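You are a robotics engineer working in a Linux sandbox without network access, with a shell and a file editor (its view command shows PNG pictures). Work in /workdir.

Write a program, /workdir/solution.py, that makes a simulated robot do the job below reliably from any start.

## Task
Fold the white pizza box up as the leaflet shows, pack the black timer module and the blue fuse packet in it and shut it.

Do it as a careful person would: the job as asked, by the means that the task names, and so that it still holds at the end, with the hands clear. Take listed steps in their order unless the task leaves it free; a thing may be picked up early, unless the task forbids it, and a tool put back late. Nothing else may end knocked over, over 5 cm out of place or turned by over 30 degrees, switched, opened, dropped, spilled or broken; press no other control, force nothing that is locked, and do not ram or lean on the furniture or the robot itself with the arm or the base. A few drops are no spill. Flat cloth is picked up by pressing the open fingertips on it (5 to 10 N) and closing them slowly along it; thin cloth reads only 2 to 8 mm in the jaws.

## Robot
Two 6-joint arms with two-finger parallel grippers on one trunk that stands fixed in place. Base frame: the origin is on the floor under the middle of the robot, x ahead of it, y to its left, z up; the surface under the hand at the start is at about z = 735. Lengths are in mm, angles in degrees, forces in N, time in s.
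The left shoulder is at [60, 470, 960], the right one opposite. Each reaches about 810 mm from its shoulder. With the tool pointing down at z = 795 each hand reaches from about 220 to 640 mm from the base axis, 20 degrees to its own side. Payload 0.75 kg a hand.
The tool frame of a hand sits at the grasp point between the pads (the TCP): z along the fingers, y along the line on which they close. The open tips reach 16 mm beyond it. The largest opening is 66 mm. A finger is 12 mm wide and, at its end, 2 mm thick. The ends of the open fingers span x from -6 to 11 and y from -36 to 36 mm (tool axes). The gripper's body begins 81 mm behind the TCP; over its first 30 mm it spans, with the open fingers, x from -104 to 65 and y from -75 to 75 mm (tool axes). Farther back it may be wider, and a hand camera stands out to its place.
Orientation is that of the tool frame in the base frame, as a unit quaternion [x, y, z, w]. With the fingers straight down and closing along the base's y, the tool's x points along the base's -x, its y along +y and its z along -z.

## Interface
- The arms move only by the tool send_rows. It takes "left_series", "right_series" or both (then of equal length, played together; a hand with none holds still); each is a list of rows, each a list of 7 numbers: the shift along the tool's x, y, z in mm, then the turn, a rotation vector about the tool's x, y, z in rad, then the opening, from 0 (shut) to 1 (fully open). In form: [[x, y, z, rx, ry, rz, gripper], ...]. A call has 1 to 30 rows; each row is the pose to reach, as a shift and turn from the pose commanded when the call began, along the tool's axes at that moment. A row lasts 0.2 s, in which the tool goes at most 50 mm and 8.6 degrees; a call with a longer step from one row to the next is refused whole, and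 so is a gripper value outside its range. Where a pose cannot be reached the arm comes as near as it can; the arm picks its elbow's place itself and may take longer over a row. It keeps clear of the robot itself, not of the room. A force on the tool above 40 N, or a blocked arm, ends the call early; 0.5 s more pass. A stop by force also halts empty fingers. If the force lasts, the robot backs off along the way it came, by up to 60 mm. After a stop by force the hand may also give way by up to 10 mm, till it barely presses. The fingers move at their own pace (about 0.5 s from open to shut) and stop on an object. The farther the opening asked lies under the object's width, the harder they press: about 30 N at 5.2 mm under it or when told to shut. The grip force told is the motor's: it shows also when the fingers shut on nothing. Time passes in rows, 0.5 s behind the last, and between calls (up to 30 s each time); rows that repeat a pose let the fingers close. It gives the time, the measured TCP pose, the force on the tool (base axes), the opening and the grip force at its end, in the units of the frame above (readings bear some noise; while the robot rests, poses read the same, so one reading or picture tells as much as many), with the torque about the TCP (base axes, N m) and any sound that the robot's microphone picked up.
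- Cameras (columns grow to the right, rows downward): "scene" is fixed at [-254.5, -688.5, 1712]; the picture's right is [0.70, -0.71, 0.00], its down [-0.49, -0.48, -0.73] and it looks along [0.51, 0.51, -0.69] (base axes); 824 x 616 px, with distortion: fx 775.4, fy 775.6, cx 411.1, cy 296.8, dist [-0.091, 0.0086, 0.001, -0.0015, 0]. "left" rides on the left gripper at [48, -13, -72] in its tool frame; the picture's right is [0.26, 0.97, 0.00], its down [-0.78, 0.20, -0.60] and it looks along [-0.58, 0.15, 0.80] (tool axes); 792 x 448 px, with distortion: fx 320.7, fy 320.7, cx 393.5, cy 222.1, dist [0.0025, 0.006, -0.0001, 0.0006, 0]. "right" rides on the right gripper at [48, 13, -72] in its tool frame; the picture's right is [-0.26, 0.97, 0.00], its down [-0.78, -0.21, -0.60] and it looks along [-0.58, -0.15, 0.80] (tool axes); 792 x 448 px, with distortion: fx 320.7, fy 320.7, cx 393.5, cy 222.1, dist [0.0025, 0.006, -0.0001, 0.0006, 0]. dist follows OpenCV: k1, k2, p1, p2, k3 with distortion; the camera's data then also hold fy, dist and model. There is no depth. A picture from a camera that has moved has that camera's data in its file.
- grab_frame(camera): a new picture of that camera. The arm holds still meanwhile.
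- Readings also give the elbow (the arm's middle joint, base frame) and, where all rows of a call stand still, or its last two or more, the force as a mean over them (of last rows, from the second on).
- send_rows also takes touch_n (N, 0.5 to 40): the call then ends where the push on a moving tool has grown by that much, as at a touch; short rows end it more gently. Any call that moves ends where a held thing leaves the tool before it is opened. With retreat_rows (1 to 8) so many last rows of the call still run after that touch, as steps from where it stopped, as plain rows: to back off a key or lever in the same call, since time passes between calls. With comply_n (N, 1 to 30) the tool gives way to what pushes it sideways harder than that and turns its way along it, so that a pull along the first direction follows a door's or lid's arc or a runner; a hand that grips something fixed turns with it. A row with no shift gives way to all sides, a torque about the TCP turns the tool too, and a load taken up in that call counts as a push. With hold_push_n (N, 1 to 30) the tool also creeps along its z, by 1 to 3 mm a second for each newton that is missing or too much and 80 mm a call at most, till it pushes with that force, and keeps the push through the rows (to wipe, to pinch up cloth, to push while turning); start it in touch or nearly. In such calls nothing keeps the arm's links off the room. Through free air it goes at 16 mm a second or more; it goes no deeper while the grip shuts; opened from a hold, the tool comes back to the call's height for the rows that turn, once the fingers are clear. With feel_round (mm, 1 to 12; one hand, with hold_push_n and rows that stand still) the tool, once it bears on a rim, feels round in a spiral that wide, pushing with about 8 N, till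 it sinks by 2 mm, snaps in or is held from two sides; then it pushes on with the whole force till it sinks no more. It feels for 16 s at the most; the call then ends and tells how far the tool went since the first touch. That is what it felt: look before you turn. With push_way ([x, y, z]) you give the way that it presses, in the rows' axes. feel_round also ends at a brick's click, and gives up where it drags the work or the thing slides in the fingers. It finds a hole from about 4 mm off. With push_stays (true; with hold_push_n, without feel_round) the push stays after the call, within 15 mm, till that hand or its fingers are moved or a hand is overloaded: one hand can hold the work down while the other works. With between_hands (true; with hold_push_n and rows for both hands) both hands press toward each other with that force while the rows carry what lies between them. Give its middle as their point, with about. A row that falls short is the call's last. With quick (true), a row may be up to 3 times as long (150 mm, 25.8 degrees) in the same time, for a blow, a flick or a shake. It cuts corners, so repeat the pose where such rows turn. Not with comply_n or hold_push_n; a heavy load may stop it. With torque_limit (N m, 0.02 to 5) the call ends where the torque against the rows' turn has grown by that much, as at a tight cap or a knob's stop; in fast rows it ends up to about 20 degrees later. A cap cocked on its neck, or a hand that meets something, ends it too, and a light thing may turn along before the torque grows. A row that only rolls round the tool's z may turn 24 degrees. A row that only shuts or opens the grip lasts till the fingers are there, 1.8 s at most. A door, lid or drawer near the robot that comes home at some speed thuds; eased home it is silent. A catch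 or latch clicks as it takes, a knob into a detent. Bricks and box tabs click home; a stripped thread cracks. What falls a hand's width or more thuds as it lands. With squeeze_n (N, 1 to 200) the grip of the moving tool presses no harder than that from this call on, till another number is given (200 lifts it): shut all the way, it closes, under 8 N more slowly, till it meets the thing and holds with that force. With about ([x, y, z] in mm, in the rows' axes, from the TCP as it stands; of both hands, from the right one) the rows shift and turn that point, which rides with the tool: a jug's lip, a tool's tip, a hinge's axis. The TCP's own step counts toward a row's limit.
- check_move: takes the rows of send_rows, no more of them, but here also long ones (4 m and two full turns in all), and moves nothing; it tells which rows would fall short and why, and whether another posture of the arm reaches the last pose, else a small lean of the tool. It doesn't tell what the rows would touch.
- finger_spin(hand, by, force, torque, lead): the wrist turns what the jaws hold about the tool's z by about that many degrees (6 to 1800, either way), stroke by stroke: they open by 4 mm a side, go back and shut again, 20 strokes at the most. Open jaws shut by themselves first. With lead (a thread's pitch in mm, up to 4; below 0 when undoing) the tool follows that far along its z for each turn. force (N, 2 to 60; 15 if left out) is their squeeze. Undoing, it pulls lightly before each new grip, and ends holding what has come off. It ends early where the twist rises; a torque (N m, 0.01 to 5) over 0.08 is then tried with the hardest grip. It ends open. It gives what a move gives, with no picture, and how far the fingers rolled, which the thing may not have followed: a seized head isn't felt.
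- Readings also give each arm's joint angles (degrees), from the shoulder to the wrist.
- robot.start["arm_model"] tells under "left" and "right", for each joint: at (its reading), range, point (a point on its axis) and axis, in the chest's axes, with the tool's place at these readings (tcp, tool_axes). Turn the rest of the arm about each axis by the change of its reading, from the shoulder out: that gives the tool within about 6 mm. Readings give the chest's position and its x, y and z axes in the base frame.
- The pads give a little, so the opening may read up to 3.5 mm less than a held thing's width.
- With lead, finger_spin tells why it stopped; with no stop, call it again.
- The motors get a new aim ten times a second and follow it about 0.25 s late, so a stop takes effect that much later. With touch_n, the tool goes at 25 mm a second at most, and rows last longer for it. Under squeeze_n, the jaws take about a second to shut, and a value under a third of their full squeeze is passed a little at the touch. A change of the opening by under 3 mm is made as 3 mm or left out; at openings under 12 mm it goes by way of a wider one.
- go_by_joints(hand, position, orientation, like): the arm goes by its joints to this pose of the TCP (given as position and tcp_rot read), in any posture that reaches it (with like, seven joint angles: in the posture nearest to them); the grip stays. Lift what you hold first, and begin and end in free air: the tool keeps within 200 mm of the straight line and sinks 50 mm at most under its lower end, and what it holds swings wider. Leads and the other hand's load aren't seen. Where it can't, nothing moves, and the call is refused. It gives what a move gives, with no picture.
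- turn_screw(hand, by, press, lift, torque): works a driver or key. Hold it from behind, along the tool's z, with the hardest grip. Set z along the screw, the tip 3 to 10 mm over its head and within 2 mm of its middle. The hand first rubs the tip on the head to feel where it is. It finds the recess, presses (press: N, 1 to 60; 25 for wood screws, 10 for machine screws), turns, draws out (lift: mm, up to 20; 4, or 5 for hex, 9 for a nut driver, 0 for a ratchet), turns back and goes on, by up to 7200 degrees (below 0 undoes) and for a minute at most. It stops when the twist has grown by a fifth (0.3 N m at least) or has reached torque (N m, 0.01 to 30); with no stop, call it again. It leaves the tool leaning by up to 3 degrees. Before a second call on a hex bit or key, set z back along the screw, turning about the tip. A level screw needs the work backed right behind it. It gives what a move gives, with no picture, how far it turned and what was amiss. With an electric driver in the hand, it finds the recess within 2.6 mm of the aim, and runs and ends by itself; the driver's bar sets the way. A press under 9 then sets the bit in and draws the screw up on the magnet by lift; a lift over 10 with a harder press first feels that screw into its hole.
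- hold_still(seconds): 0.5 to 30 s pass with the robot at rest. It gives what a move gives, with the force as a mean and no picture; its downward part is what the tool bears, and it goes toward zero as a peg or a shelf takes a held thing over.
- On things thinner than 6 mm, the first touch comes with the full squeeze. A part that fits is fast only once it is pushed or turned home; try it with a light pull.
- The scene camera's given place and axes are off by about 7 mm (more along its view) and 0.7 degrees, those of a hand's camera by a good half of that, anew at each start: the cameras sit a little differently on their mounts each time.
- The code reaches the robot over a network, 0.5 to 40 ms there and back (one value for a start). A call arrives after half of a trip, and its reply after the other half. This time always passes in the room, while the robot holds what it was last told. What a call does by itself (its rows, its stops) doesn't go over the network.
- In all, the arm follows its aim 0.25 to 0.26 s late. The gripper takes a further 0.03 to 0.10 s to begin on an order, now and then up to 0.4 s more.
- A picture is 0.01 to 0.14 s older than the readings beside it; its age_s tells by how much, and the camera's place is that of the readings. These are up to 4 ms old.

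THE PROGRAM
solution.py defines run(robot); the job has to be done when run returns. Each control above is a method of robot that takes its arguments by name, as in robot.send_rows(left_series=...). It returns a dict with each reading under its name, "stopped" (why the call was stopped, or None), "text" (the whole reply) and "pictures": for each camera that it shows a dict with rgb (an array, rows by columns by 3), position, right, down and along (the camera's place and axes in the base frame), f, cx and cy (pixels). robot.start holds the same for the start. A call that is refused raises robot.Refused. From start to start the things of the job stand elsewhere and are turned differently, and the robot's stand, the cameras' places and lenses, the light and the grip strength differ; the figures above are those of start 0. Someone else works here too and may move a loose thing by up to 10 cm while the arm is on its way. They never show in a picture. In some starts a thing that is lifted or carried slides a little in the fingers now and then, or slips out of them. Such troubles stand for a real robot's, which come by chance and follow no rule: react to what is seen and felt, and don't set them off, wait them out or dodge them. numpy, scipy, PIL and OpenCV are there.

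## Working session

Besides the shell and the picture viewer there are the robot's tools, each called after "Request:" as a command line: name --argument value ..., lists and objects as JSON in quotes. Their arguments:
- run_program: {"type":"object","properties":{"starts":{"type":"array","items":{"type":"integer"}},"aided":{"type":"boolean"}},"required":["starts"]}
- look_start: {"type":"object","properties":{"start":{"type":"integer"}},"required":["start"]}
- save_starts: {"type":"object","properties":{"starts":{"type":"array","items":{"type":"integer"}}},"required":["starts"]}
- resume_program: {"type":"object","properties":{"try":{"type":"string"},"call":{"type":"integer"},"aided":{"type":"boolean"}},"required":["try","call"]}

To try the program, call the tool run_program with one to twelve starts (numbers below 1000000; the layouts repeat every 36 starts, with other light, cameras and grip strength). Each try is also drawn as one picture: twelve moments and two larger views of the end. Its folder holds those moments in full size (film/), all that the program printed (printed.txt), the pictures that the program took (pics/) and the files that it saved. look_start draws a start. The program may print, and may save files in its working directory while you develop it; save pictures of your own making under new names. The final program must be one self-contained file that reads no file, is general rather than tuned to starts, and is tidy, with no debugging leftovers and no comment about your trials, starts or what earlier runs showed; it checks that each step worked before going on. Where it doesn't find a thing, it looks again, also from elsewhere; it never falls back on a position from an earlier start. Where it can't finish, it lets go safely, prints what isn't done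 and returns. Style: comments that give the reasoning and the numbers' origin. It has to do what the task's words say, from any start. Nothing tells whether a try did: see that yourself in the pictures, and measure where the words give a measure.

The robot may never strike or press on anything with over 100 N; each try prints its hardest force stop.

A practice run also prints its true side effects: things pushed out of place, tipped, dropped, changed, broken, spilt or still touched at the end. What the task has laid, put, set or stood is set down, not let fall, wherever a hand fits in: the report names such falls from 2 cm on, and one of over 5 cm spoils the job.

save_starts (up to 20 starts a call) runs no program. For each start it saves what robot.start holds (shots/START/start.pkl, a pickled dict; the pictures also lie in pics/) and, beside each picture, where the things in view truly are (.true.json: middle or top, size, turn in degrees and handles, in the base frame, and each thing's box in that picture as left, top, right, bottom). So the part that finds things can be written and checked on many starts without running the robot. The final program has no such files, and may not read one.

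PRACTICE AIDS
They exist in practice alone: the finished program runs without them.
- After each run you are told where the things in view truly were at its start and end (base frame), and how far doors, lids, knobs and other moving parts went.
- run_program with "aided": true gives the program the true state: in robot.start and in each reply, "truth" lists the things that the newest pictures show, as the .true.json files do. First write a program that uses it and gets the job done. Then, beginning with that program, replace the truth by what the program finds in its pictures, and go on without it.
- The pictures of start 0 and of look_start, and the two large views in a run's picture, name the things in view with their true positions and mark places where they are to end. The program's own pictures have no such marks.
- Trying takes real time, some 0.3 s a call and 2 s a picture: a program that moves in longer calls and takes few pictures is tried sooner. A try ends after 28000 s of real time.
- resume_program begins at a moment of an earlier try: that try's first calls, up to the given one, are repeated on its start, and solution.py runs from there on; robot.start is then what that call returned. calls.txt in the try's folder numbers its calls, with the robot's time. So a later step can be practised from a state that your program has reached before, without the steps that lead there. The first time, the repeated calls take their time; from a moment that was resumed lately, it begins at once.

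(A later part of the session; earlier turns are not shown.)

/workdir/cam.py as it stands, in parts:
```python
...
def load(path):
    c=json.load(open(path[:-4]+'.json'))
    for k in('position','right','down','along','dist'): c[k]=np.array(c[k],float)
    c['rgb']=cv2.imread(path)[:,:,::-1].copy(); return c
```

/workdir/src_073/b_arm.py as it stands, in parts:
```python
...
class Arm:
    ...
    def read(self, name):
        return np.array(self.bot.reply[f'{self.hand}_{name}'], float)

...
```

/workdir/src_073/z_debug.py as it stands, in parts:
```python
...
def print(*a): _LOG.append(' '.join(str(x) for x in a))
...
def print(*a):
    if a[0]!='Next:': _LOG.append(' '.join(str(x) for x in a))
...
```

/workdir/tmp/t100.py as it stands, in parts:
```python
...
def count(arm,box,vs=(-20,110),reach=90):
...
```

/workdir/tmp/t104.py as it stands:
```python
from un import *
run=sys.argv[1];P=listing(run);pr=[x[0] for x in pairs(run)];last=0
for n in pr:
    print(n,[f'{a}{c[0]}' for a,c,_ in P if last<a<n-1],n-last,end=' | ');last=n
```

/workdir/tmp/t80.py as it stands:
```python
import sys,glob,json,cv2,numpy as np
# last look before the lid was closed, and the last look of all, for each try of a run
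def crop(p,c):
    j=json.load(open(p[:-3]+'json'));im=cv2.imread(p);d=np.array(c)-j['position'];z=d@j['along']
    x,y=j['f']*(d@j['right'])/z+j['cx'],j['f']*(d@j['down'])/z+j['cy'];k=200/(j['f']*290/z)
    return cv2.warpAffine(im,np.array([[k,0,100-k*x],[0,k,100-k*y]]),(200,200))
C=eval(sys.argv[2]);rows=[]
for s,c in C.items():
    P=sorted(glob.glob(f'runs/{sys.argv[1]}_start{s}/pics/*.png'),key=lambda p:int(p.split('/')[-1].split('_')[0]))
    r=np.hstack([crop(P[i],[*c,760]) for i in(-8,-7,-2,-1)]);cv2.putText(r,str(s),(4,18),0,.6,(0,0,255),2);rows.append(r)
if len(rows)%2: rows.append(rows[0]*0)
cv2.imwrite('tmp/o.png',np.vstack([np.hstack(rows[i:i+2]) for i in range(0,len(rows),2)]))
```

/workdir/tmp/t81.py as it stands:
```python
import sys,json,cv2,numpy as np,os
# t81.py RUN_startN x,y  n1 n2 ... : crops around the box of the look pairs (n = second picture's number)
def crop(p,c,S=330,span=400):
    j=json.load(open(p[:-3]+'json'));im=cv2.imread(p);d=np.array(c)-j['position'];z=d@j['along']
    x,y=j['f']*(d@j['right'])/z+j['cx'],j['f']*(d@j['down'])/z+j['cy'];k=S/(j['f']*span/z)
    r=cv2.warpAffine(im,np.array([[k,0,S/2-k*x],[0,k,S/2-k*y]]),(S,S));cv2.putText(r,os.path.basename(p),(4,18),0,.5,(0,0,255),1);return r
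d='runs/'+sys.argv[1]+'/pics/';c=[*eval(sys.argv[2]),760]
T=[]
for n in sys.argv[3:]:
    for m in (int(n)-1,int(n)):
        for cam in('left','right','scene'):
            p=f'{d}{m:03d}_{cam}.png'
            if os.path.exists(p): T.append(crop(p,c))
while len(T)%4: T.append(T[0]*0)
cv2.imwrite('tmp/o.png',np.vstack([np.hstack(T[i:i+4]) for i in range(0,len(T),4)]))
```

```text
Next: ear front ear+
Next: ear back ear+
Next: ear back ear-
Next: tip front
Next: roll front
Next: tip flap
Next: fold flap
Next: tip wing+
Next: tip wing-
Next: fold wing-
Next: fold wing+
Next: raise back
Next: pack timer module
Next: pack fuse packet
Next: shut lid
The box is folded, packed and shut.

start 355: the program ran to its end; ended at 1437 s after 638 calls; force stops 0; side effects: none; picture: runs/074_start355/film.png
truly, at the start (base frame, mm): white pizza box middle [384.0, 119.0, 736.0], turned -26.0 degrees; black timer module middle [339.0, -286.0, 752.0], turned -175.0 degrees; white pizza box inside top [385.0, 121.0, 738.0], turned -26.0 degrees; blue fuse packet middle [333.0, -206.0, 752.0], turned -175.0 degrees; white pizza box back wall middle [421.0, 194.0, 736.0], turned to -0.0 degrees (shut 90.0, open 0.0); white pizza box left back ear middle [319.0, 243.0, 736.0], turned to 0.0 degrees (shut 90.0, open 0.0); white pizza box left side middle [282.0, 169.0, 736.0], turned to 0.0 degrees (shut 90.0, open 0.0); white pizza box lid middle [455.0, 264.0, 736.0], turned to -0.0 degrees (shut 90.0, open 0.0); small goods board middle [335.0, -241.0, 739.0], turned -175.0 degrees; white pizza box left lid wing middle [364.0, 312.0, 736.0], turned to 0.0 degrees (shut 90.0, open 0.0); white pizza box front wall middle [348.0, 45.0, 736.0], turned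 to -0.0 degrees (shut 90.0, open 0.0); white pizza box right back ear middle [522.0, 144.0, 736.0], turned to 0.0 degrees (shut 90.0, open 0.0); white pizza box right side middle [486.0, 70.0, 736.0], turned to 0.0 degrees (shut 90.0, open 0.0); white pizza box left front ear middle [245.0, 92.0, 736.0], turned to -0.0 degrees (shut 90.0, open 0.0); white pizza box wall top middle [337.0, 22.0, 736.0], turned to -0.0 degrees (shut 90.0, open 0.0); white pizza box inner wall middle [326.0, 0.0, 736.0], turned to 0.0 degrees (shut 90.0, open 0.0)
truly, at the end (base frame, mm): white pizza box inside top [367.0, -36.0, 738.0], turned -1.0 degrees; white pizza box wall top middle [366.0, -96.0, 780.0], turned to 82.0 degrees (shut 90.0, open 0.0); white pizza box front wall middle [366.0, -99.0, 758.0], turned to 89.4 degrees (shut 90.0, open 0.0); white pizza box inner wall middle [366.0, -92.0, 759.0], turned to 97.0 degrees (shut 90.0, open 0.0); white pizza box lid flap middle [366.0, -87.0, 756.0], turned to 83.6 degrees (shut 90.0, open 0.0); white pizza box lid middle [367.0, -30.0, 776.0], turned to 95.9 degrees (shut 90.0, open 0.0); white pizza box left lid wing middle [283.0, -31.0, 761.0], turned to 101.0 degrees (shut 90.0, open 0.0); white pizza box left side middle [276.0, -36.0, 758.0], turned to 90.9 degrees (shut 90.0, open 0.0); white pizza box right lid wing middle [452.0, -33.0, 761.0], turned to 98.2 degrees (shut 90.0, open 0.0); white pizza box right side middle [458.0, -38.0, 758.0], turned to 89.7 degrees (shut 90.0, open 0.0); small goods board middle [336.0, -241.0, 739.0], turned -175.0 degrees; white pizza box back wall middle [368.0, 25.0, 758.0], turned to 87.4 degrees (shut 90.0, open 0.0); yellow towel middle [559.0, -387.0, 759.0], its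 own corners [[577.0, -303.0, 738.0], [633.0, -393.0, 740.0], [591.0, -537.0, 748.0], [582.0, -322.0, 775.0]], 24% lying open; box leaflet middle [711.0, 106.0, 868.0], turned -89.0 degrees
truly, parts that move: white pizza box back wall turns from 90 (shut) to 0 (open) degrees: -0 at the start, -4.8 to 90.6 on the way, 87.4 at the end; white pizza box left back ear turns from 90 (shut) to 0 (open) degrees: 0 at the start, -10.4 to 152.6 on the way, 89.4 at the end; white pizza box left side turns from 90 (shut) to 0 (open) degrees: 0 at the start, 0 to 138.9 on the way, 90.9 at the end; white pizza box lid turns from 90 (shut) to 0 (open) degrees: -0 at the start, -0.2 to 95.9 on the way, 95.9 at the end; white pizza box left lid wing turns from 90 (shut) to 0 (open) degrees: 0 at the start, 0 to 170.7 on the way, 101 at the end; white pizza box front wall turns from 90 (shut) to 0 (open) degrees: -0 at the start, -0.7 to 91.5 on the way, 89.4 at the end; white pizza box right back ear turns from 90 (shut) to 0 (open) degrees: 0 at the start, -10.6 to 149.8 on the way, 89.6 at the end; white pizza box right side turns from 90 (shut) to 0 (open) degrees: 0 at the start, 0 to 139.4 on the way, 89.7 at the end
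Next: lift side-
Next: lift side+
Next: fold side-
Next: fold side+
Next: ear front ear+
Next: ear front ear-
Next: ear back ear-
Next: ear back ear+
Next: tip front
Next: roll front
That went wrong: row 5 (row 5: the arm would meet the robot's body; short by 5.0 mm and 1.0 degrees)
Next: roll front
Next: tip flap
Next: fold flap
Next: tip wing-
Next: tip wing+
Next: fold wing+
Next: fold wing-
Next: raise back
Next: pack timer module
Next: pack fuse packet
Next: shut lid
The box is folded, packed and shut.

start 358: the program ran to its end; ended at 1382 s after 592 calls; force stops 0; side effects: none; picture: runs/074_start358/film.png
truly, at the start (base frame, mm): white pizza box middle [447.0, 37.0, 736.0], turned -2.0 degrees; black timer module middle [436.0, -314.0, 752.0], turned -176.0 degrees; white pizza box inside top [447.0, 39.0, 738.0], turned -2.0 degrees; blue fuse packet middle [431.0, -235.0, 752.0], turned -176.0 degrees; white pizza box left side middle [334.0, 41.0, 736.0], turned to 0.0 degrees (shut 90.0, open 0.0); small goods board middle [433.0, -270.0, 739.0], turned -176.0 degrees; white pizza box left back ear middle [337.0, 124.0, 736.0], turned to 0.0 degrees (shut 90.0, open 0.0); white pizza box left front ear middle [331.0, -44.0, 736.0], turned to -0.0 degrees (shut 90.0, open 0.0); white pizza box back wall middle [450.0, 120.0, 736.0], turned to -0.0 degrees (shut 90.0, open 0.0); white pizza box front wall middle [444.0, -46.0, 736.0], turned to -0.0 degrees (shut 90.0, open 0.0); white pizza box left lid wing middle [350.0, 205.0, 736.0], turned to 0.0 degrees (shut 90.0, open 0.0); white pizza box wall top middle [443.0, -71.0, 736.0], turned to -0.0 degrees (shut 90.0, open 0.0); white pizza box lid middle [453.0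, 198.0, 736.0], turned to -0.0 degrees (shut 90.0, open 0.0); white pizza box inner wall middle [442.0, -95.0, 736.0], turned to 0.0 degrees (shut 90.0, open 0.0); yellow towel middle [659.0, -437.0, 759.0], its own corners [[677.0, -353.0, 738.0], [733.0, -443.0, 740.0], [691.0, -587.0, 748.0], [682.0, -372.0, 775.0]], 24% lying open; white pizza box right side middle [560.0, 33.0, 736.0], turned to 0.0 degrees (shut 90.0, open 0.0)
truly, at the end (base frame, mm): white pizza box middle [400.0, -37.0, 736.0], turned 29.0 degrees; white pizza box inside top [399.0, -35.0, 738.0], turned 29.0 degrees; white pizza box wall top middle [428.0, -88.0, 780.0], turned to 88.6 degrees (shut 90.0, open 0.0); white pizza box left front ear middle [372.0, -119.0, 758.0], turned to 89.5 degrees (shut 90.0, open 0.0); white pizza box left lid wing middle [323.0, -74.0, 761.0], turned to 95.3 degrees (shut 90.0, open 0.0); white pizza box left side middle [320.0, -81.0, 758.0], turned to 89.7 degrees (shut 90.0, open 0.0); white pizza box lid middle [397.0, -31.0, 777.0], turned to 95.5 degrees (shut 90.0, open 0.0); white pizza box inner wall middle [427.0, -85.0, 759.0], turned to 90.5 degrees (shut 90.0, open 0.0); white pizza box front wall middle [430.0, -91.0, 758.0], turned to 89.3 degrees (shut 90.0, open 0.0); white pizza box lid flap middle [424.0, -81.0, 757.0], turned to 84.0 degrees (shut 90.0, open 0.0); white pizza box left back ear middle [313.0, -19.0, 758.0], turned to 90.9 degrees (shut 90.0, open 0.0); white pizza box back wall middle [370.0, 18.0, 758.0], turned to 87.4 degrees (shut 90.0, open 0.0); white pizza box right front ear middle [485.0, -57.0, 758.0], turned to 89.5 degrees (shut 90.0, open 0.0); white pizza box right lid wing middle [473.0, 9.0, 761.0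], turned to 92.6 degrees (shut 90.0, open 0.0); small goods board middle [433.0, -270.0, 739.0], turned -176.0 degrees; white pizza box right side middle [480.0, 8.0, 758.0], turned to 89.7 degrees (shut 90.0, open 0.0)
truly, parts that move: white pizza box left side turns from 90 (shut) to 0 (open) degrees: 0 at the start, 0 to 139.3 on the way, 89.7 at the end; white pizza box left back ear turns from 90 (shut) to 0 (open) degrees: 0 at the start, -11 to 153.3 on the way, 90.9 at the end; white pizza box left front ear turns from 90 (shut) to 0 (open) degrees: -0 at the start, -11 to 145.9 on the way, 89.5 at the end; white pizza box back wall turns from 90 (shut) to 0 (open) degrees: -0 at the start, -4.2 to 90.8 on the way, 87.4 at the end; white pizza box front wall turns from 90 (shut) to 0 (open) degrees: -0 at the start, -0.9 to 91.1 on the way, 89.3 at the end; white pizza box left lid wing turns from 90 (shut) to 0 (open) degrees: 0 at the start, 0 to 162.2 on the way, 95.3 at the end; white pizza box wall top turns from 90 (shut) to 0 (open) degrees: -0 at the start, -0 to 88.7 on the way, 88.6 at the end; white pizza box lid turns from 90 (shut) to 0 (open) degrees: -0 at the start, -0.2 to 95.5 on the way, 95.5 at the end
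Next: lift side-
Next: lift side+
Next: fold side-
Next: fold side+
Next: ear front ear+
Next: ear front ear-
Next: ear back ear-
Next: ear back ear+
Next: tip front
Next: roll front
Next: tip flap
Next: fold flap
Next: tip wing-
Next: tip wing+
Next: fold wing+
Next: fold wing-
Next: raise back
Next: pack timer module
That went wrong: the timer module is no longer where it was
Next: pack timer module
Next: pack fuse packet
Next: shut lid
The box is folded, packed and shut.
```

```bash
cd /workdir && python3 tmp/t80.py 074 "{325:(359,-39),328:(346,-60),331:(368,-38),334:(368,-23),337:(365,-5),340:(363,-35),343:(383,-38),346:(383,-37),349:(404,-37),352:(396,-39),355:(367,-36),358:(400,-37)}" && echo ok; ./py tmp/t104.py 074_start337; echo; grep -c . runs/074_start337/calls.txt; head -5 runs/074_start337/calls.txt; grep -n -i click runs/074_start337/calls.txt | head
```

```text
ok
72 ['7l', '12l', '14l', '17l', '19l', '23l', '25l', '28l', '30l', '34l', '37l', '43r', '45r', '48r', '50r', '53r', '55r', '58r', '60r', '63r', '65r'] 72 | 82 ['75l'] 10 | 91 ['84l'] 9 | 111 ['94r', '96l'] 20 | 126 ['113l', '115r'] 15 | 135 ['128l'] 9 | 152 ['139l', '141r'] 17 | 167 ['155r', '157l'] 15 | 183 ['171l'] 16 | 199 ['185r', '187l'] 16 | 212 ['203l'] 13 | 225 ['215r'] 13 | 239 ['228l', '230r'] 14 | 256 ['241r', '243l'] 17 | 271 ['258r', '260l'] 15 | 286 ['275l'] 15 | 306 ['290r', '292l'] 20 | 319 ['309l'] 13 | 352 ['321l', '323r'] 33 | 365 ['354r'] 13 | 399 ['367l', '369r'] 34 | 433 ['403l', '405r'] 34 | 447 ['435r'] 14 | 466 ['450l', '452r'] 19 | 482 ['469r', '472l'] 16 | 492 ['484r'] 10 | 504 ['494l'] 12 | 521 ['506l', '508r'] 17 | 536 ['525l'] 15 | 550 ['538r', '540l'] 14 | 566 ['553l', '556r'] 16 | 578 ['568l'] 12 | 591 ['580l'] 13 | 602 ['594l'] 11 | 618 ['604l', '606r'] 16 | 629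 ['621l'] 11 | 639 ['631l'] 10 | 666 ['641r', '643l'] 27 | 693 ['670r', '672l'] 27 | 709 ['695l', '697r'] 16 | 720 ['712r'] 11 | 752 ['723r', '725r', '730r', '738r', '749r'] 32 | 766 ['755r', '758r', '761r'] 14 | 801 ['769r', '771r', '773r', '775r', '777r', '788r', '798r'] 35 | 812 ['804r'] 11 | 843 ['814l', '816r'] 31 | 847 [] 4 | 
787
1 0.8 s go_by_joints
2 1.5 s go_by_joints
3 4.9 s send_rows
4 4.9 s grab_frame
5 11.7 s send_rows
```

View /workdir/tmp/o.png

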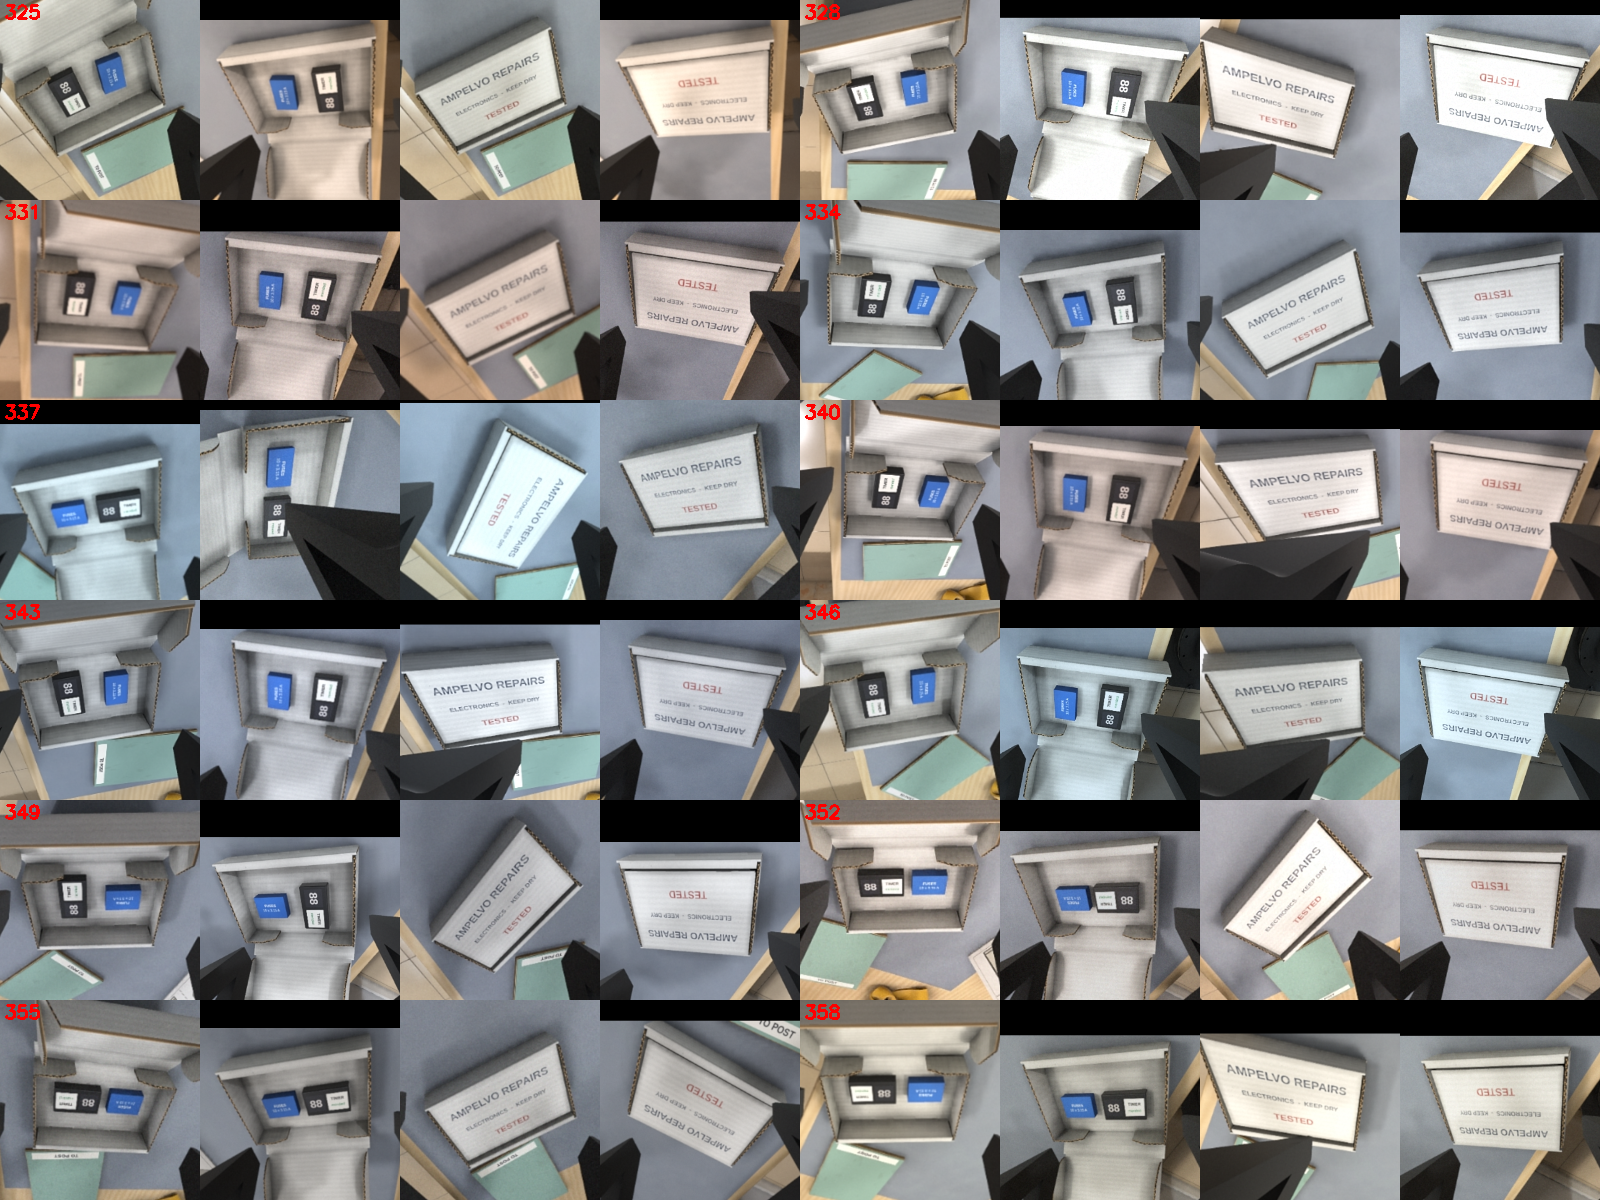

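```bash
cd /workdir && python3 tmp/t81.py 074_start337 "(380,20)" 352 399 433 566 618 639 666 693 && echo ok
```

```text
ok
```

View /workdir/tmp/o.png

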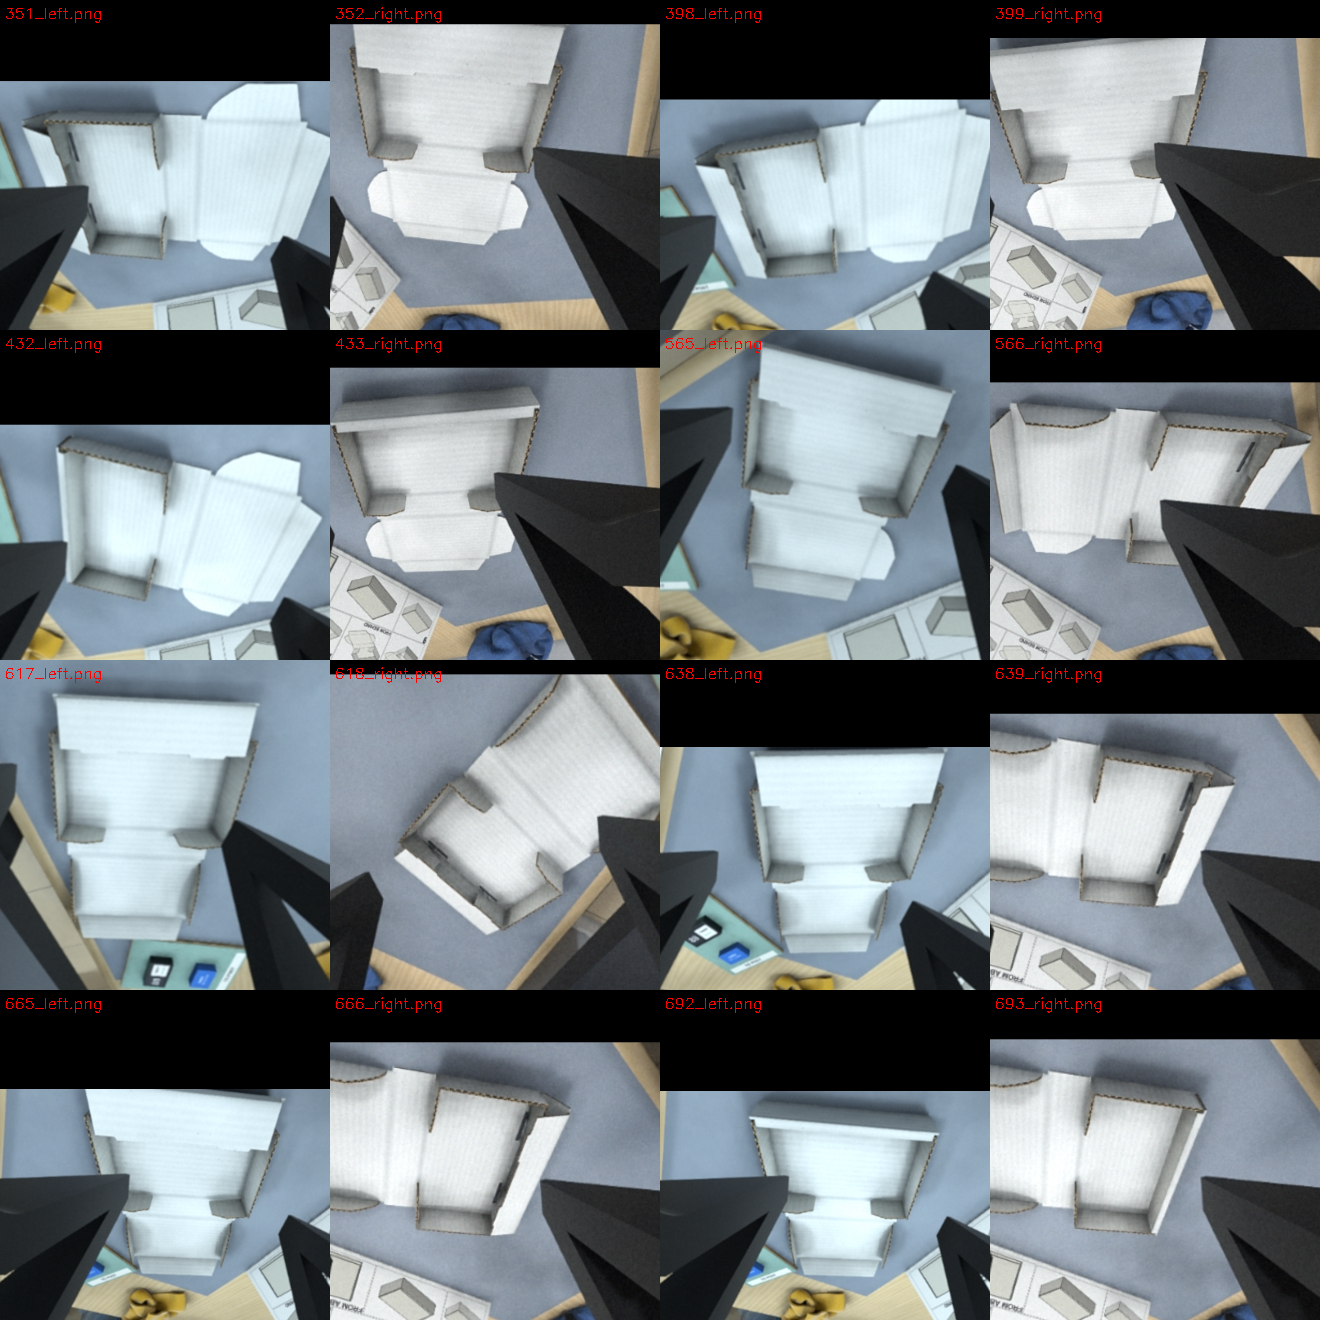

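```bash
cd /workdir && cat > tmp/t110.py <<'EOF'
import pickle,glob,re,sys
for d in sorted(glob.glob('/workdir/runs/0[56]*_start*')):
    try: rec=pickle.load(open(d+'/rec.pkl','rb'));st=pickle.load(open(d+'/state.pkl','rb'))
    except Exception: continue
    if 'RESUME=(' in open(d+'/solution.py').read() or int(d.split('/')[-1][:3])<53: continue
    marks=sorted(st['marks']);out=[];last=0
    for n in marks:
        r=st['marks'][n][2]
        snd=[(i+1-n,re.findall(r'[^\n]*click[^\n]*',x.get('text',''))) for i,(k,a,x) in enumerate(rec) if last<i+1<=n and 'click' in x.get('text','')]
        if 'inner' in r or snd:
            T=st.get('truth',{}).get(n)
            out.append(f"{list(r)[:1]} {n} clicks {[(i,sum(s.count('click') for s in l)) for i,l in snd]} "+(' '.join(f'{T[1][k]:.0f}' for k in('front','top','inner')) if T else ''))
        last=n
    print(d.split('/')[-1],' | '.join(out))
EOF
./py tmp/t110.py; grep -n "heard" src/b_arm.py
```

```text
053_start51 ['front'] 268 clicks [] 51 52 46 | ['front'] 305 clicks [] 89 88 92
053_start52 ['front'] 268 clicks [] 89 87 92
053_start54 ['front'] 255 clicks [] 89 85 94
053_start55 ['front'] 297 clicks [] 89 82 97
053_start56 ['front'] 313 clicks [] 89 82 97
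053_start57 ['front'] 315 clicks [] 89 81 98
053_start58 ['front'] 272 clicks [] 17 0 0 | ['front'] 311 clicks [] 89 89 90
053_start60 ['front'] 234 clicks [] 17 0 0 | ['front'] 259 clicks [] 89 88 91
053_start61 ['front'] 361 clicks [] 89 84 95
053_start62 ['front'] 253 clicks [] 12 1 -0 | ['front'] 270 clicks [] 13 0 -0 | ['front'] 285 clicks [] 13 0 -0 | ['front'] 314 clicks [] 13 0 -0 | ['front'] 330 clicks [] 13 0 -0 | ['front'] 344 clicks [] 13 0 -0 | ['front'] 358 clicks [] 13 0 -0
055_start36 ['front'] 356 clicks [] 89 82 97
055_start40 ['front'] 270 clicks [] 89 85 94
055_start53 ['front'] 302 clicks [] 89 80 99
055_start59 ['front'] 325 clicks [] 89 84 96
055_start63 ['front'] 275 clicks [] 89 83 96
055_start65 ['front'] 307 clicks [] 89 89 90
055_start66 ['front'] 317 clicks [] 89 87 92
055_start67 ['front'] 303 clicks [] 89 88 91
055_start68 ['front'] 251 clicks [] 89 80 99
055_start69 ['front'] 259 clicks [] 89 88 91
055_start70 ['front'] 267 clicks [] 89 87 92
055_start71 ['front'] 271 clicks [] 89 80 99
056_start37 ['front'] 257 clicks [] 89 84 95
056_start38 ['front'] 330 clicks [] 89 80 99
056_start39 ['front'] 302 clicks [] 52 26 22 | ['front'] 342 clicks [] 89 81 98
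056_start41 ['front'] 251 clicks [] 89 84 95
056_start42 ['front'] 258 clicks [] 89 92 87
056_start45 ['front'] 248 clicks [] 89 86 93
056_start51 ['front'] 259 clicks [] 89 84 95
056_start53 ['front'] 271 clicks [] 89 83 96
056_start64 ['front'] 350 clicks [] 89 81 98
056_start66 ['front'] 308 clicks [] 89 86 93
056_start70 ['front'] 273 clicks [] 89 87 92
056_start71 ['front'] 273 clicks [] 89 81 98
060_start149 ['front'] 260 clicks [] 89 81 98
060_start152 ['front'] 314 clicks [] 89 83 96
060_start185 ['front'] 254 clicks [] 89 82 97
060_start188 ['front'] 285 clicks [] 89 90 89
069_start174 ['front'] 309 clicks [] 89 80 99
069_start177 ['front'] 255 clicks [] 89 82 97
069_start180 ['front'] 351 clicks [] 89 82 98
069_start183 ['front'] 256 clicks [] 89 82 97
069_start186 ['front'] 328 clicks [] 52 52 48 | ['front'] 356 clicks [] 89 88 91
069_start189 ['front'] 246 clicks [] 89 81 98
069_start192 ['front'] 268 clicks [] 89 88 91
069_start195 ['front'] 249 clicks [] 89 84 95
069_start198 ['front'] 250 clicks [] 89 86 93
069_start201 ['front'] 280 clicks [] 89 82 97
069_start204 ['front'] 258 clicks [] 89 83 96
069_start207 ['front'] 281 clicks [] 89 82 97
282:        self.robot, self.reply, self.heard = robot, dict(robot.start), ''
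295:        self.heard += str(reply.get('heard', ''))
```

```bash
cd /workdir && sed -i "s/x.get('text','')/str(x.get('heard',''))/g" tmp/t110.py && ./py tmp/t110.py | cut -c1-200; sed -n 275,384p src/b_arm.py
```

```text
053_start51 ['front'] 268 clicks [] 51 52 46 | ['front'] 305 clicks [(-6, 2)] 89 88 92
053_start52 ['front'] 268 clicks [(-5, 2)] 89 87 92
053_start54 ['front'] 255 clicks [(-5, 2)] 89 85 94
053_start55 ['front'] 297 clicks [(-5, 2)] 89 82 97
053_start56 ['front'] 313 clicks [(-5, 2)] 89 82 97
053_start57 ['front'] 315 clicks [(-5, 2)] 89 81 98
053_start58 ['front'] 272 clicks [] 17 0 0 | ['front'] 311 clicks [(-6, 2)] 89 89 90
053_start60 ['front'] 234 clicks [] 17 0 0 | ['front'] 259 clicks [(-6, 2)] 89 88 91
053_start61 ['front'] 361 clicks [(-5, 2)] 89 84 95
053_start62 ['front'] 253 clicks [] 12 1 -0 | ['front'] 270 clicks [] 13 0 -0 | ['front'] 285 clicks [] 13 0 -0 | ['front'] 314 clicks [] 13 0 -0 | ['front'] 330 clicks [] 13 0 -0 | ['front'] 344 clic
055_start36 ['front'] 356 clicks [(-5, 2)] 89 82 97
055_start40 ['front'] 270 clicks [(-5, 2)] 89 85 94
055_start53 ['front'] 302 clicks [(-5, 2)] 89 80 99
055_start59 ['front'] 325 clicks [(-5, 2)] 89 84 96
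055_start63 ['front'] 275 clicks [(-4, 2)] 89 83 96
055_start65 ['front'] 307 clicks [(-5, 2)] 89 89 90
055_start66 ['front'] 317 clicks [(-5, 2)] 89 87 92
055_start67 ['front'] 303 clicks [(-5, 2)] 89 88 91
055_start68 ['front'] 251 clicks [(-5, 2)] 89 80 99
055_start69 ['front'] 259 clicks [(-5, 2)] 89 88 91
055_start70 ['front'] 267 clicks [(-4, 2)] 89 87 92
055_start71 ['front'] 271 clicks [(-4, 2)] 89 80 99
056_start37 ['front'] 257 clicks [(-5, 2)] 89 84 95
056_start38 ['front'] 330 clicks [(-5, 2)] 89 80 99
056_start39 ['front'] 302 clicks [] 52 26 22 | ['front'] 342 clicks [(-4, 2)] 89 81 98
056_start41 ['front'] 251 clicks [(-4, 2)] 89 84 95
056_start42 ['front'] 258 clicks [(-5, 2)] 89 92 87
056_start45 ['front'] 248 clicks [(-5, 2)] 89 86 93
056_start51 ['front'] 259 clicks [(-4, 2)] 89 84 95
056_start53 ['front'] 271 clicks [(-5, 2)] 89 83 96
056_start64 ['front'] 350 clicks [(-3, 2)] 89 81 98
056_start66 ['front'] 308 clicks [(-5, 2)] 89 86 93
056_start70 ['front'] 273 clicks [(-4, 2)] 89 87 92
056_start71 ['front'] 273 clicks [(-4, 2)] 89 81 98
060_start149 ['front'] 260 clicks [(-5, 2)] 89 81 98
060_start152 ['front'] 314 clicks [(-5, 2)] 89 83 96
060_start185 ['front'] 254 clicks [(-4, 2)] 89 82 97
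060_start188 ['front'] 285 clicks [(-6, 2)] 89 90 89
069_start174 ['front'] 309 clicks [(-5, 2)] 89 80 99
069_start177 ['front'] 255 clicks [(-4, 2)] 89 82 97
069_start180 ['front'] 351 clicks [(-5, 2)] 89 82 98
069_start183 ['front'] 256 clicks [(-5, 2)] 89 82 97
069_start186 ['front'] 328 clicks [] 52 52 48 | ['front'] 356 clicks [(-4, 2)] 89 88 91
069_start189 ['front'] 246 clicks [(-4, 2)] 89 81 98
069_start192 ['front'] 268 clicks [(-5, 2)] 89 88 91
069_start195 ['front'] 249 clicks [(-5, 2)] 89 84 95
069_start198 ['front'] 250 clicks [(-5, 2)] 89 86 93
069_start201 ['front'] 280 clicks [(-5, 2)] 89 82 97
069_start204 ['front'] 258 clicks [(-5, 2)] 89 83 96
069_start207 ['front'] 281 clicks [(-5, 2)] 89 82 97
        self.arm.bot.play([path for path in (self, *others) if path], **options)


class Bot:
    ROWS = 30    # the most that one call takes

    def __init__(self, robot):
        self.robot, self.reply, self.heard = robot, dict(robot.start), ''
        self.arms = self.left, self.right = Arm(self, 'left'), Arm(self, 'right')
        self.restate()

    def other(self, arm):
        return self.right if arm is self.left else self.left

    def call(self, control, **arguments):
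        try:
            reply = getattr(self.robot, control)(**arguments)
        except self.robot.Refused as refusal:
            raise Trouble(f'{control} was refused: {refusal}')
        self.reply.update(reply)
        self.heard += str(reply.get('heard', ''))
        return reply

    def hold(self, seconds):
        self.call('hold_still', seconds=seconds)

    def restate(self):
        """Rows count from the commanded pose, which is unknown at the start and after a stop, so set it anew.
        A stop meanwhile resets both arms again."""
        for _ in range(4):
            stopped = False
            for arm in self.arms:
                try:
                    stopped |= bool(self.call('go_by_joints', hand=arm.hand, position=arm.sent[0].tolist(),
                                              orientation=Rotation.from_matrix(arm.sent[1]).as_quat().tolist(),
                                              like=np.insert(arm.q, 2, 0).tolist()).get('stopped'))
                except Trouble:
                    arm.sent = arm.read('position'), Rotation.from_quat(arm.read('tcp_rot')).as_matrix()
            if not stopped:
                return

    def spacing(self, paths):
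        """Distance between the arms for each pose of the left one and each of the right one."""
        own = {path.arm: path for path in paths}
        return gaps(*(arm.balls([arm.goal, *own.get(arm, ())]) for arm in self.arms))

    def routes(self, goals, height):
        """Ways for arms to their goals, the quickest first, each with the room that it has to spare.
        One arm may wait for the other, or both may go round by their own sides."""
        for wide in (0, 60, 130):
            paths = [Path(arm) for arm in self.arms]
            for arm, path in zip(self.arms, paths):
                if arm in goals and wide:
                    side, lift = -SIGN[arm.hand] * wide * Y, max(0, TABLE + height - path.end.point[2])
                    path.by(Z * lift).by(side).over(goals[arm].slack(side + Z * max(0, TABLE + height - goals[arm].point[2])), height)
                if arm in goals:
                    path.over(goals[arm], height)
            spacing, rows = self.spacing(paths), np.arange(sum(map(len, paths)) + 1)
            for waits in ((0, 0), (7, 0), (0, 7), (len(paths[1]), 0), (0, len(paths[0]))):
                least = spacing[tuple(np.clip(rows - wait, 0, len(path)) for wait, path in zip(waits, paths))].min()
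                yield (least - min(20, spacing[0, 0] - 1, spacing[-1, -1] - 1),
                       [Path(path.arm).wait(wait).through(path).wait(1) for wait, path in zip(waits, paths) if path])

    def travel(self, goals, height):
        """Take arms to their goals in free air, 20 mm apart if they can: the robot's own check lets the hands touch."""
        options = []
        for spare, paths in self.routes(goals, height):
            options.append((spare, paths))
            if spare > 0:
                break
        self.play(max(options, key=lambda option: option[0])[1])
        if any(arm.short() > 10 for arm in goals):
            self.restate()

    def keep_apart(self, paths):
        """The hands themselves touch when the balls that cover them are 2 mm apart or less."""
        spacing = self.spacing(paths)
        return spacing[tuple(np.minimum(np.arange(max(spacing.shape)), n - 1) for n in spacing.shape)].min() >= min(3, spacing[0, 0] - 1)

    def play(self, paths, laden=False, **options):
        """Play paths together, with rows split where they would exceed the robot's 50 mm or 8.6 degrees."""
        if not self.keep_apart(paths):
            raise Trouble('the arms would touch')
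        length = max(map(len, paths), default=0)
        coarse = {path.arm: path.arm.commands(path.wait(length - len(path))) for path in paths}
        fine = {arm: [] for arm in coarse}
        for i in range(length):
            moves = {arm: (c[i + 1][0] - c[i][0], rvec(c[i][1].T @ c[i + 1][1])) for arm, c in coarse.items()}
            parts = 1 + int(max(max(norm(shift) / 46, norm(turn) / 8) for shift, turn in moves.values()))
            for arm, (shift, turn) in moves.items():
                (p, R, _), width = coarse[arm][i], coarse[arm][i + 1][2]
                fine[arm] += [(p + shift * t, R @ rmat(turn * t), width) for t in np.arange(1, parts + 1) / parts]
        done, length = 0, max(map(len, fine.values()), default=0)
        while done < length:
            series = {f'{arm.hand}_series': arm.rows(commands[done:done + self.ROWS]) for arm, commands in fine.items()}
            reply = self.call('send_rows', **series, **options)
            faults = [text for key, text in reply.items() if 'out of reach' in key or key == 'stopped' and text]
            if not faults:
                done += self.ROWS
            elif len(faults) == 1 and 'left the tool' in faults[0] and not laden:
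                # Card that slides off a finger stops the call too, which matters only to a laden hand.
                done += min(int(re.search(r'row (\d+)', faults[0])[1]), length - done)
                for arm, commands in fine.items():
                    arm.sent = commands[done - 1][:2]
                self.restate()
            else:
                for arm in self.arms:
                    arm.forget()
                self.restate()
                raise Trouble(faults[0])
```

```bash
cd /workdir && python3 - <<'EOF'
L=[l.split() for l in open('runs/074_start337/calls.txt')]
t=0;out=[]
for n,tt,_,k,*r in L:
    out.append(f"{n}:{k[0] if k!='grab_frame' else 'PIC'}{float(tt)-t:.1f}");t=float(tt)
print(' '.join(out[295:400]));print();print(' '.join(out[590:650]))
EOF
python3 tmp/t81.py 074_start337 "(380,20)" 447 466 482 492 504 521 536 550 && echo ok
```

```text
296:s0.7 297:s1.3 298:s1.7 299:s1.6 300:s1.5 301:s1.6 302:s1.5 303:s2.6 304:s1.3 305:s1.7 306:s6.6 307:s1.8 308:PIC0.0 309:PIC0.0 310:s13.5 311:PIC0.0 312:s1.4 313:s0.8 314:s0.7 315:s0.8 316:s2.1 317:s2.6 318:s2.2 319:s3.3 320:PIC0.1 321:PIC0.0 322:s5.9 323:PIC0.1 324:s1.7 325:PIC0.1 326:s0.8 327:s0.7 328:s0.7 329:s5.0 330:s6.6 331:h2.5 332:h2.5 333:h2.6 334:s0.9 335:s6.6 336:s3.3 337:s0.8 338:s1.2 339:s0.8 340:s2.3 341:s2.1 342:s1.5 343:g0.8 344:g0.8 345:s0.7 346:s1.6 347:s1.5 348:s2.2 349:s1.5 350:s1.2 351:s6.6 352:s5.3 353:PIC0.1 354:PIC0.0 355:s15.2 356:s1.5 357:PIC0.1 358:s1.7 359:PIC0.1 360:s0.8 361:s0.7 362:s0.7 363:s0.8 364:s5.0 365:s6.5 366:h2.5 367:h2.6 368:h2.5 369:s0.9 370:s6.6 371:s4.5 372:s0.9 373:s1.7 374:s0.7 375:s1.8 376:s1.5 377:s1.5 378:s1.6 379:s1.5 380:s2.2 381:s1.5 382:s1.2 383:s6.6 384:s4.8 385:PIC0.0 386:PIC0.0 387:s6.8 388:PIC0.0 389:s1.4 390:s0.7 391:s0.8 392:s0.7 393:s2.7 394:s6.5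 395:s1.9 396:s6.6 397:s1.8 398:PIC0.0 399:PIC0.1 400:s7.6

591:s6.5 592:h2.5 593:h2.6 594:h2.5 595:s0.9 596:s6.6 597:s3.2 598:s0.7 599:s0.7 600:s1.8 601:s1.5 602:s1.6 603:s1.5 604:s1.6 605:s2.1 606:s1.6 607:s1.1 608:s7.1 609:s5.8 610:PIC0.0 611:PIC0.1 612:s14.6 613:s1.8 614:PIC0.0 615:s1.8 616:PIC0.0 617:s0.8 618:s5.4 619:s5.0 620:h2.5 621:h2.6 622:h2.5 623:s0.9 624:s6.6 625:s4.0 626:s0.7 627:s0.7 628:s1.0 629:s1.7 630:s1.6 631:s2.1 632:s1.6 633:s1.1 634:s6.7 635:s3.8 636:PIC0.0 637:PIC0.1 638:s7.4 639:PIC0.0 640:s1.8 641:PIC0.0 642:s1.2 643:s0.7 644:s0.8 645:s0.7 646:s6.6 647:h8.5 648:s4.0 649:s6.7 650:s3.1
ok
```

View /workdir/tmp/o.png

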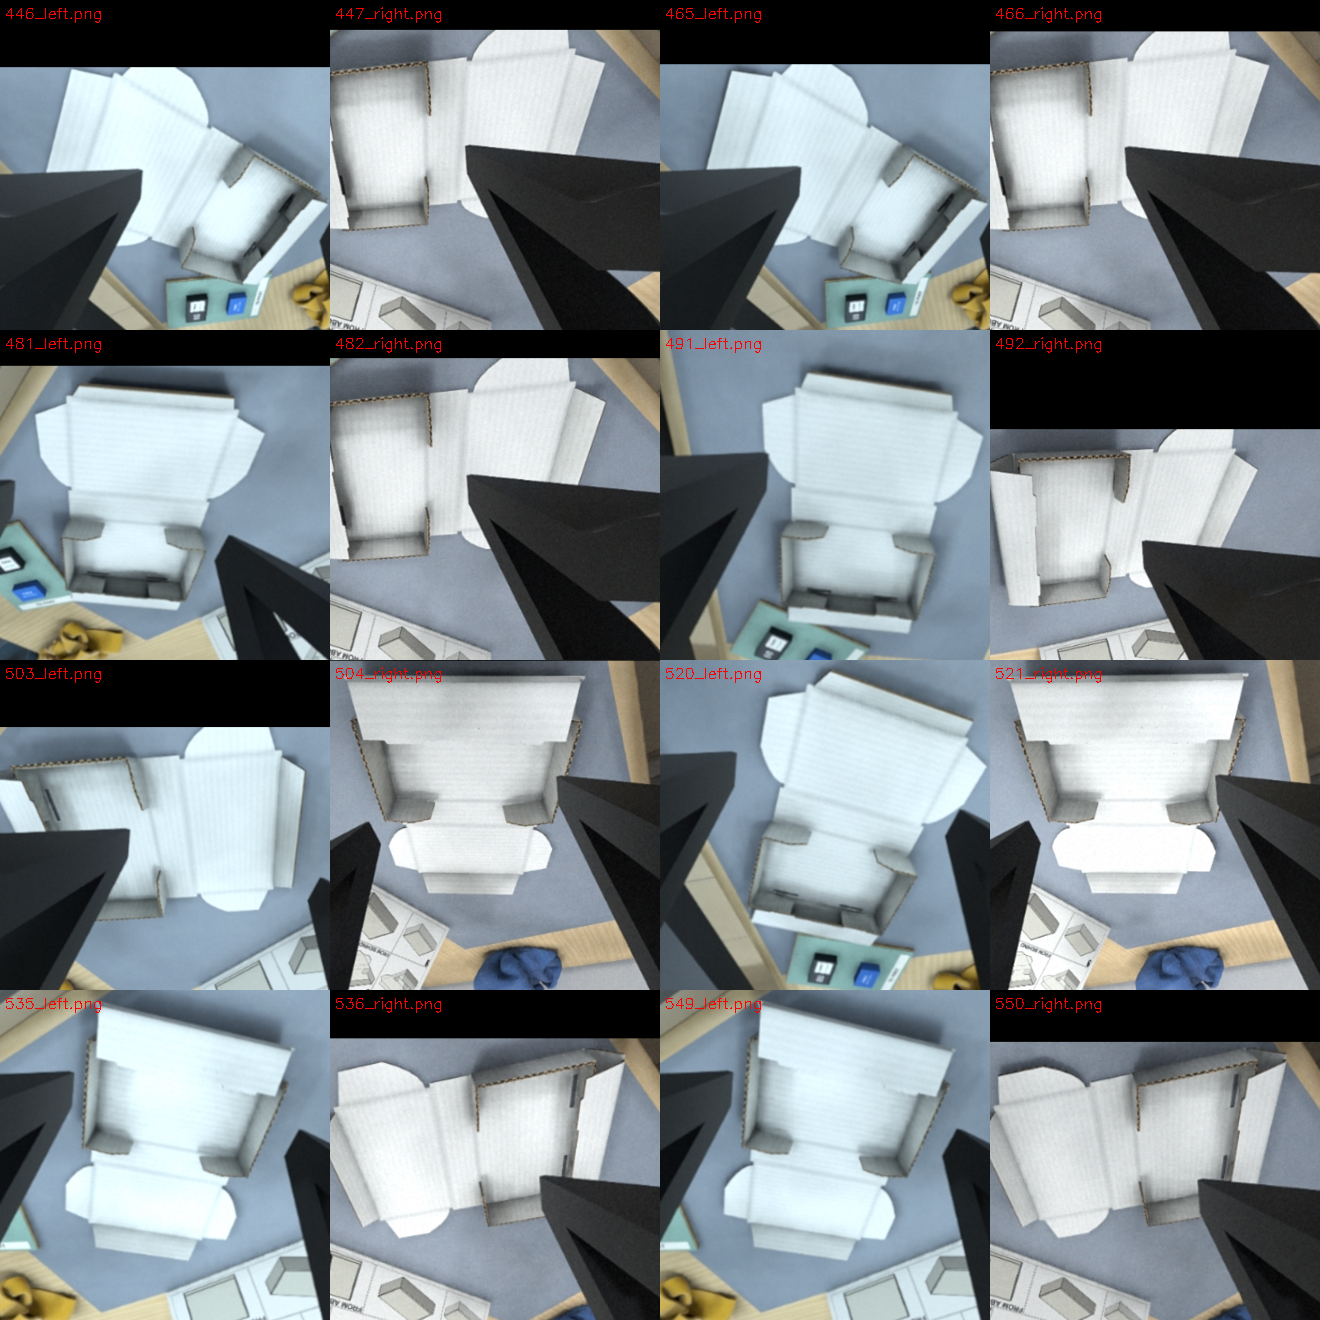

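```bash
cd /workdir && python3 - <<'EOF'
L=[l.split() for l in open('runs/074_start337/calls.txt')]
t=0;out=[]
for n,tt,_,k,*r in L:
    out.append(f"{n}:{k[0] if k!='grab_frame' else 'PIC'}{float(tt)-t:.1f}");t=float(tt)
print(' '.join(out[255:300]));print();print(' '.join(out[398:440]))
EOF
```

```text
256:s0.8 257:s2.5 258:s2.7 259:h3.6 260:s1.5 261:s1.6 262:s2.5 263:s6.7 264:s2.1 265:PIC0.0 266:PIC0.1 267:s11.2 268:PIC0.0 269:s1.4 270:s0.7 271:s0.7 272:s0.8 273:s2.5 274:s2.5 275:s1.8 276:s5.6 277:PIC0.0 278:PIC0.1 279:s6.1 280:PIC0.0 281:s1.8 282:PIC0.1 283:s0.9 284:s0.8 285:s0.8 286:s0.8 287:s6.5 288:s3.6 289:s1.7 290:h2.5 291:h2.6 292:h2.5 293:s1.0 294:s6.5 295:s2.1 296:s0.7 297:s1.3 298:s1.7 299:s1.6 300:s1.5

399:PIC0.1 400:s7.6 401:s1.2 402:PIC0.0 403:s1.8 404:PIC0.0 405:s1.4 406:s0.7 407:s0.8 408:s0.7 409:s2.6 410:s2.8 411:h3.6 412:s1.7 413:s1.6 414:s2.6 415:s6.6 416:s1.0 417:PIC0.0 418:PIC0.1 419:s7.2 420:s1.7 421:PIC0.1 422:s1.8 423:PIC0.0 424:s1.0 425:s0.8 426:s0.7 427:s0.8 428:s3.5 429:h10.6 430:s2.7 431:s6.0 432:PIC0.1 433:PIC0.0 434:s7.2 435:PIC0.1 436:s1.3 437:s2.7 438:s4.4 439:s2.1 440:s6.6
```

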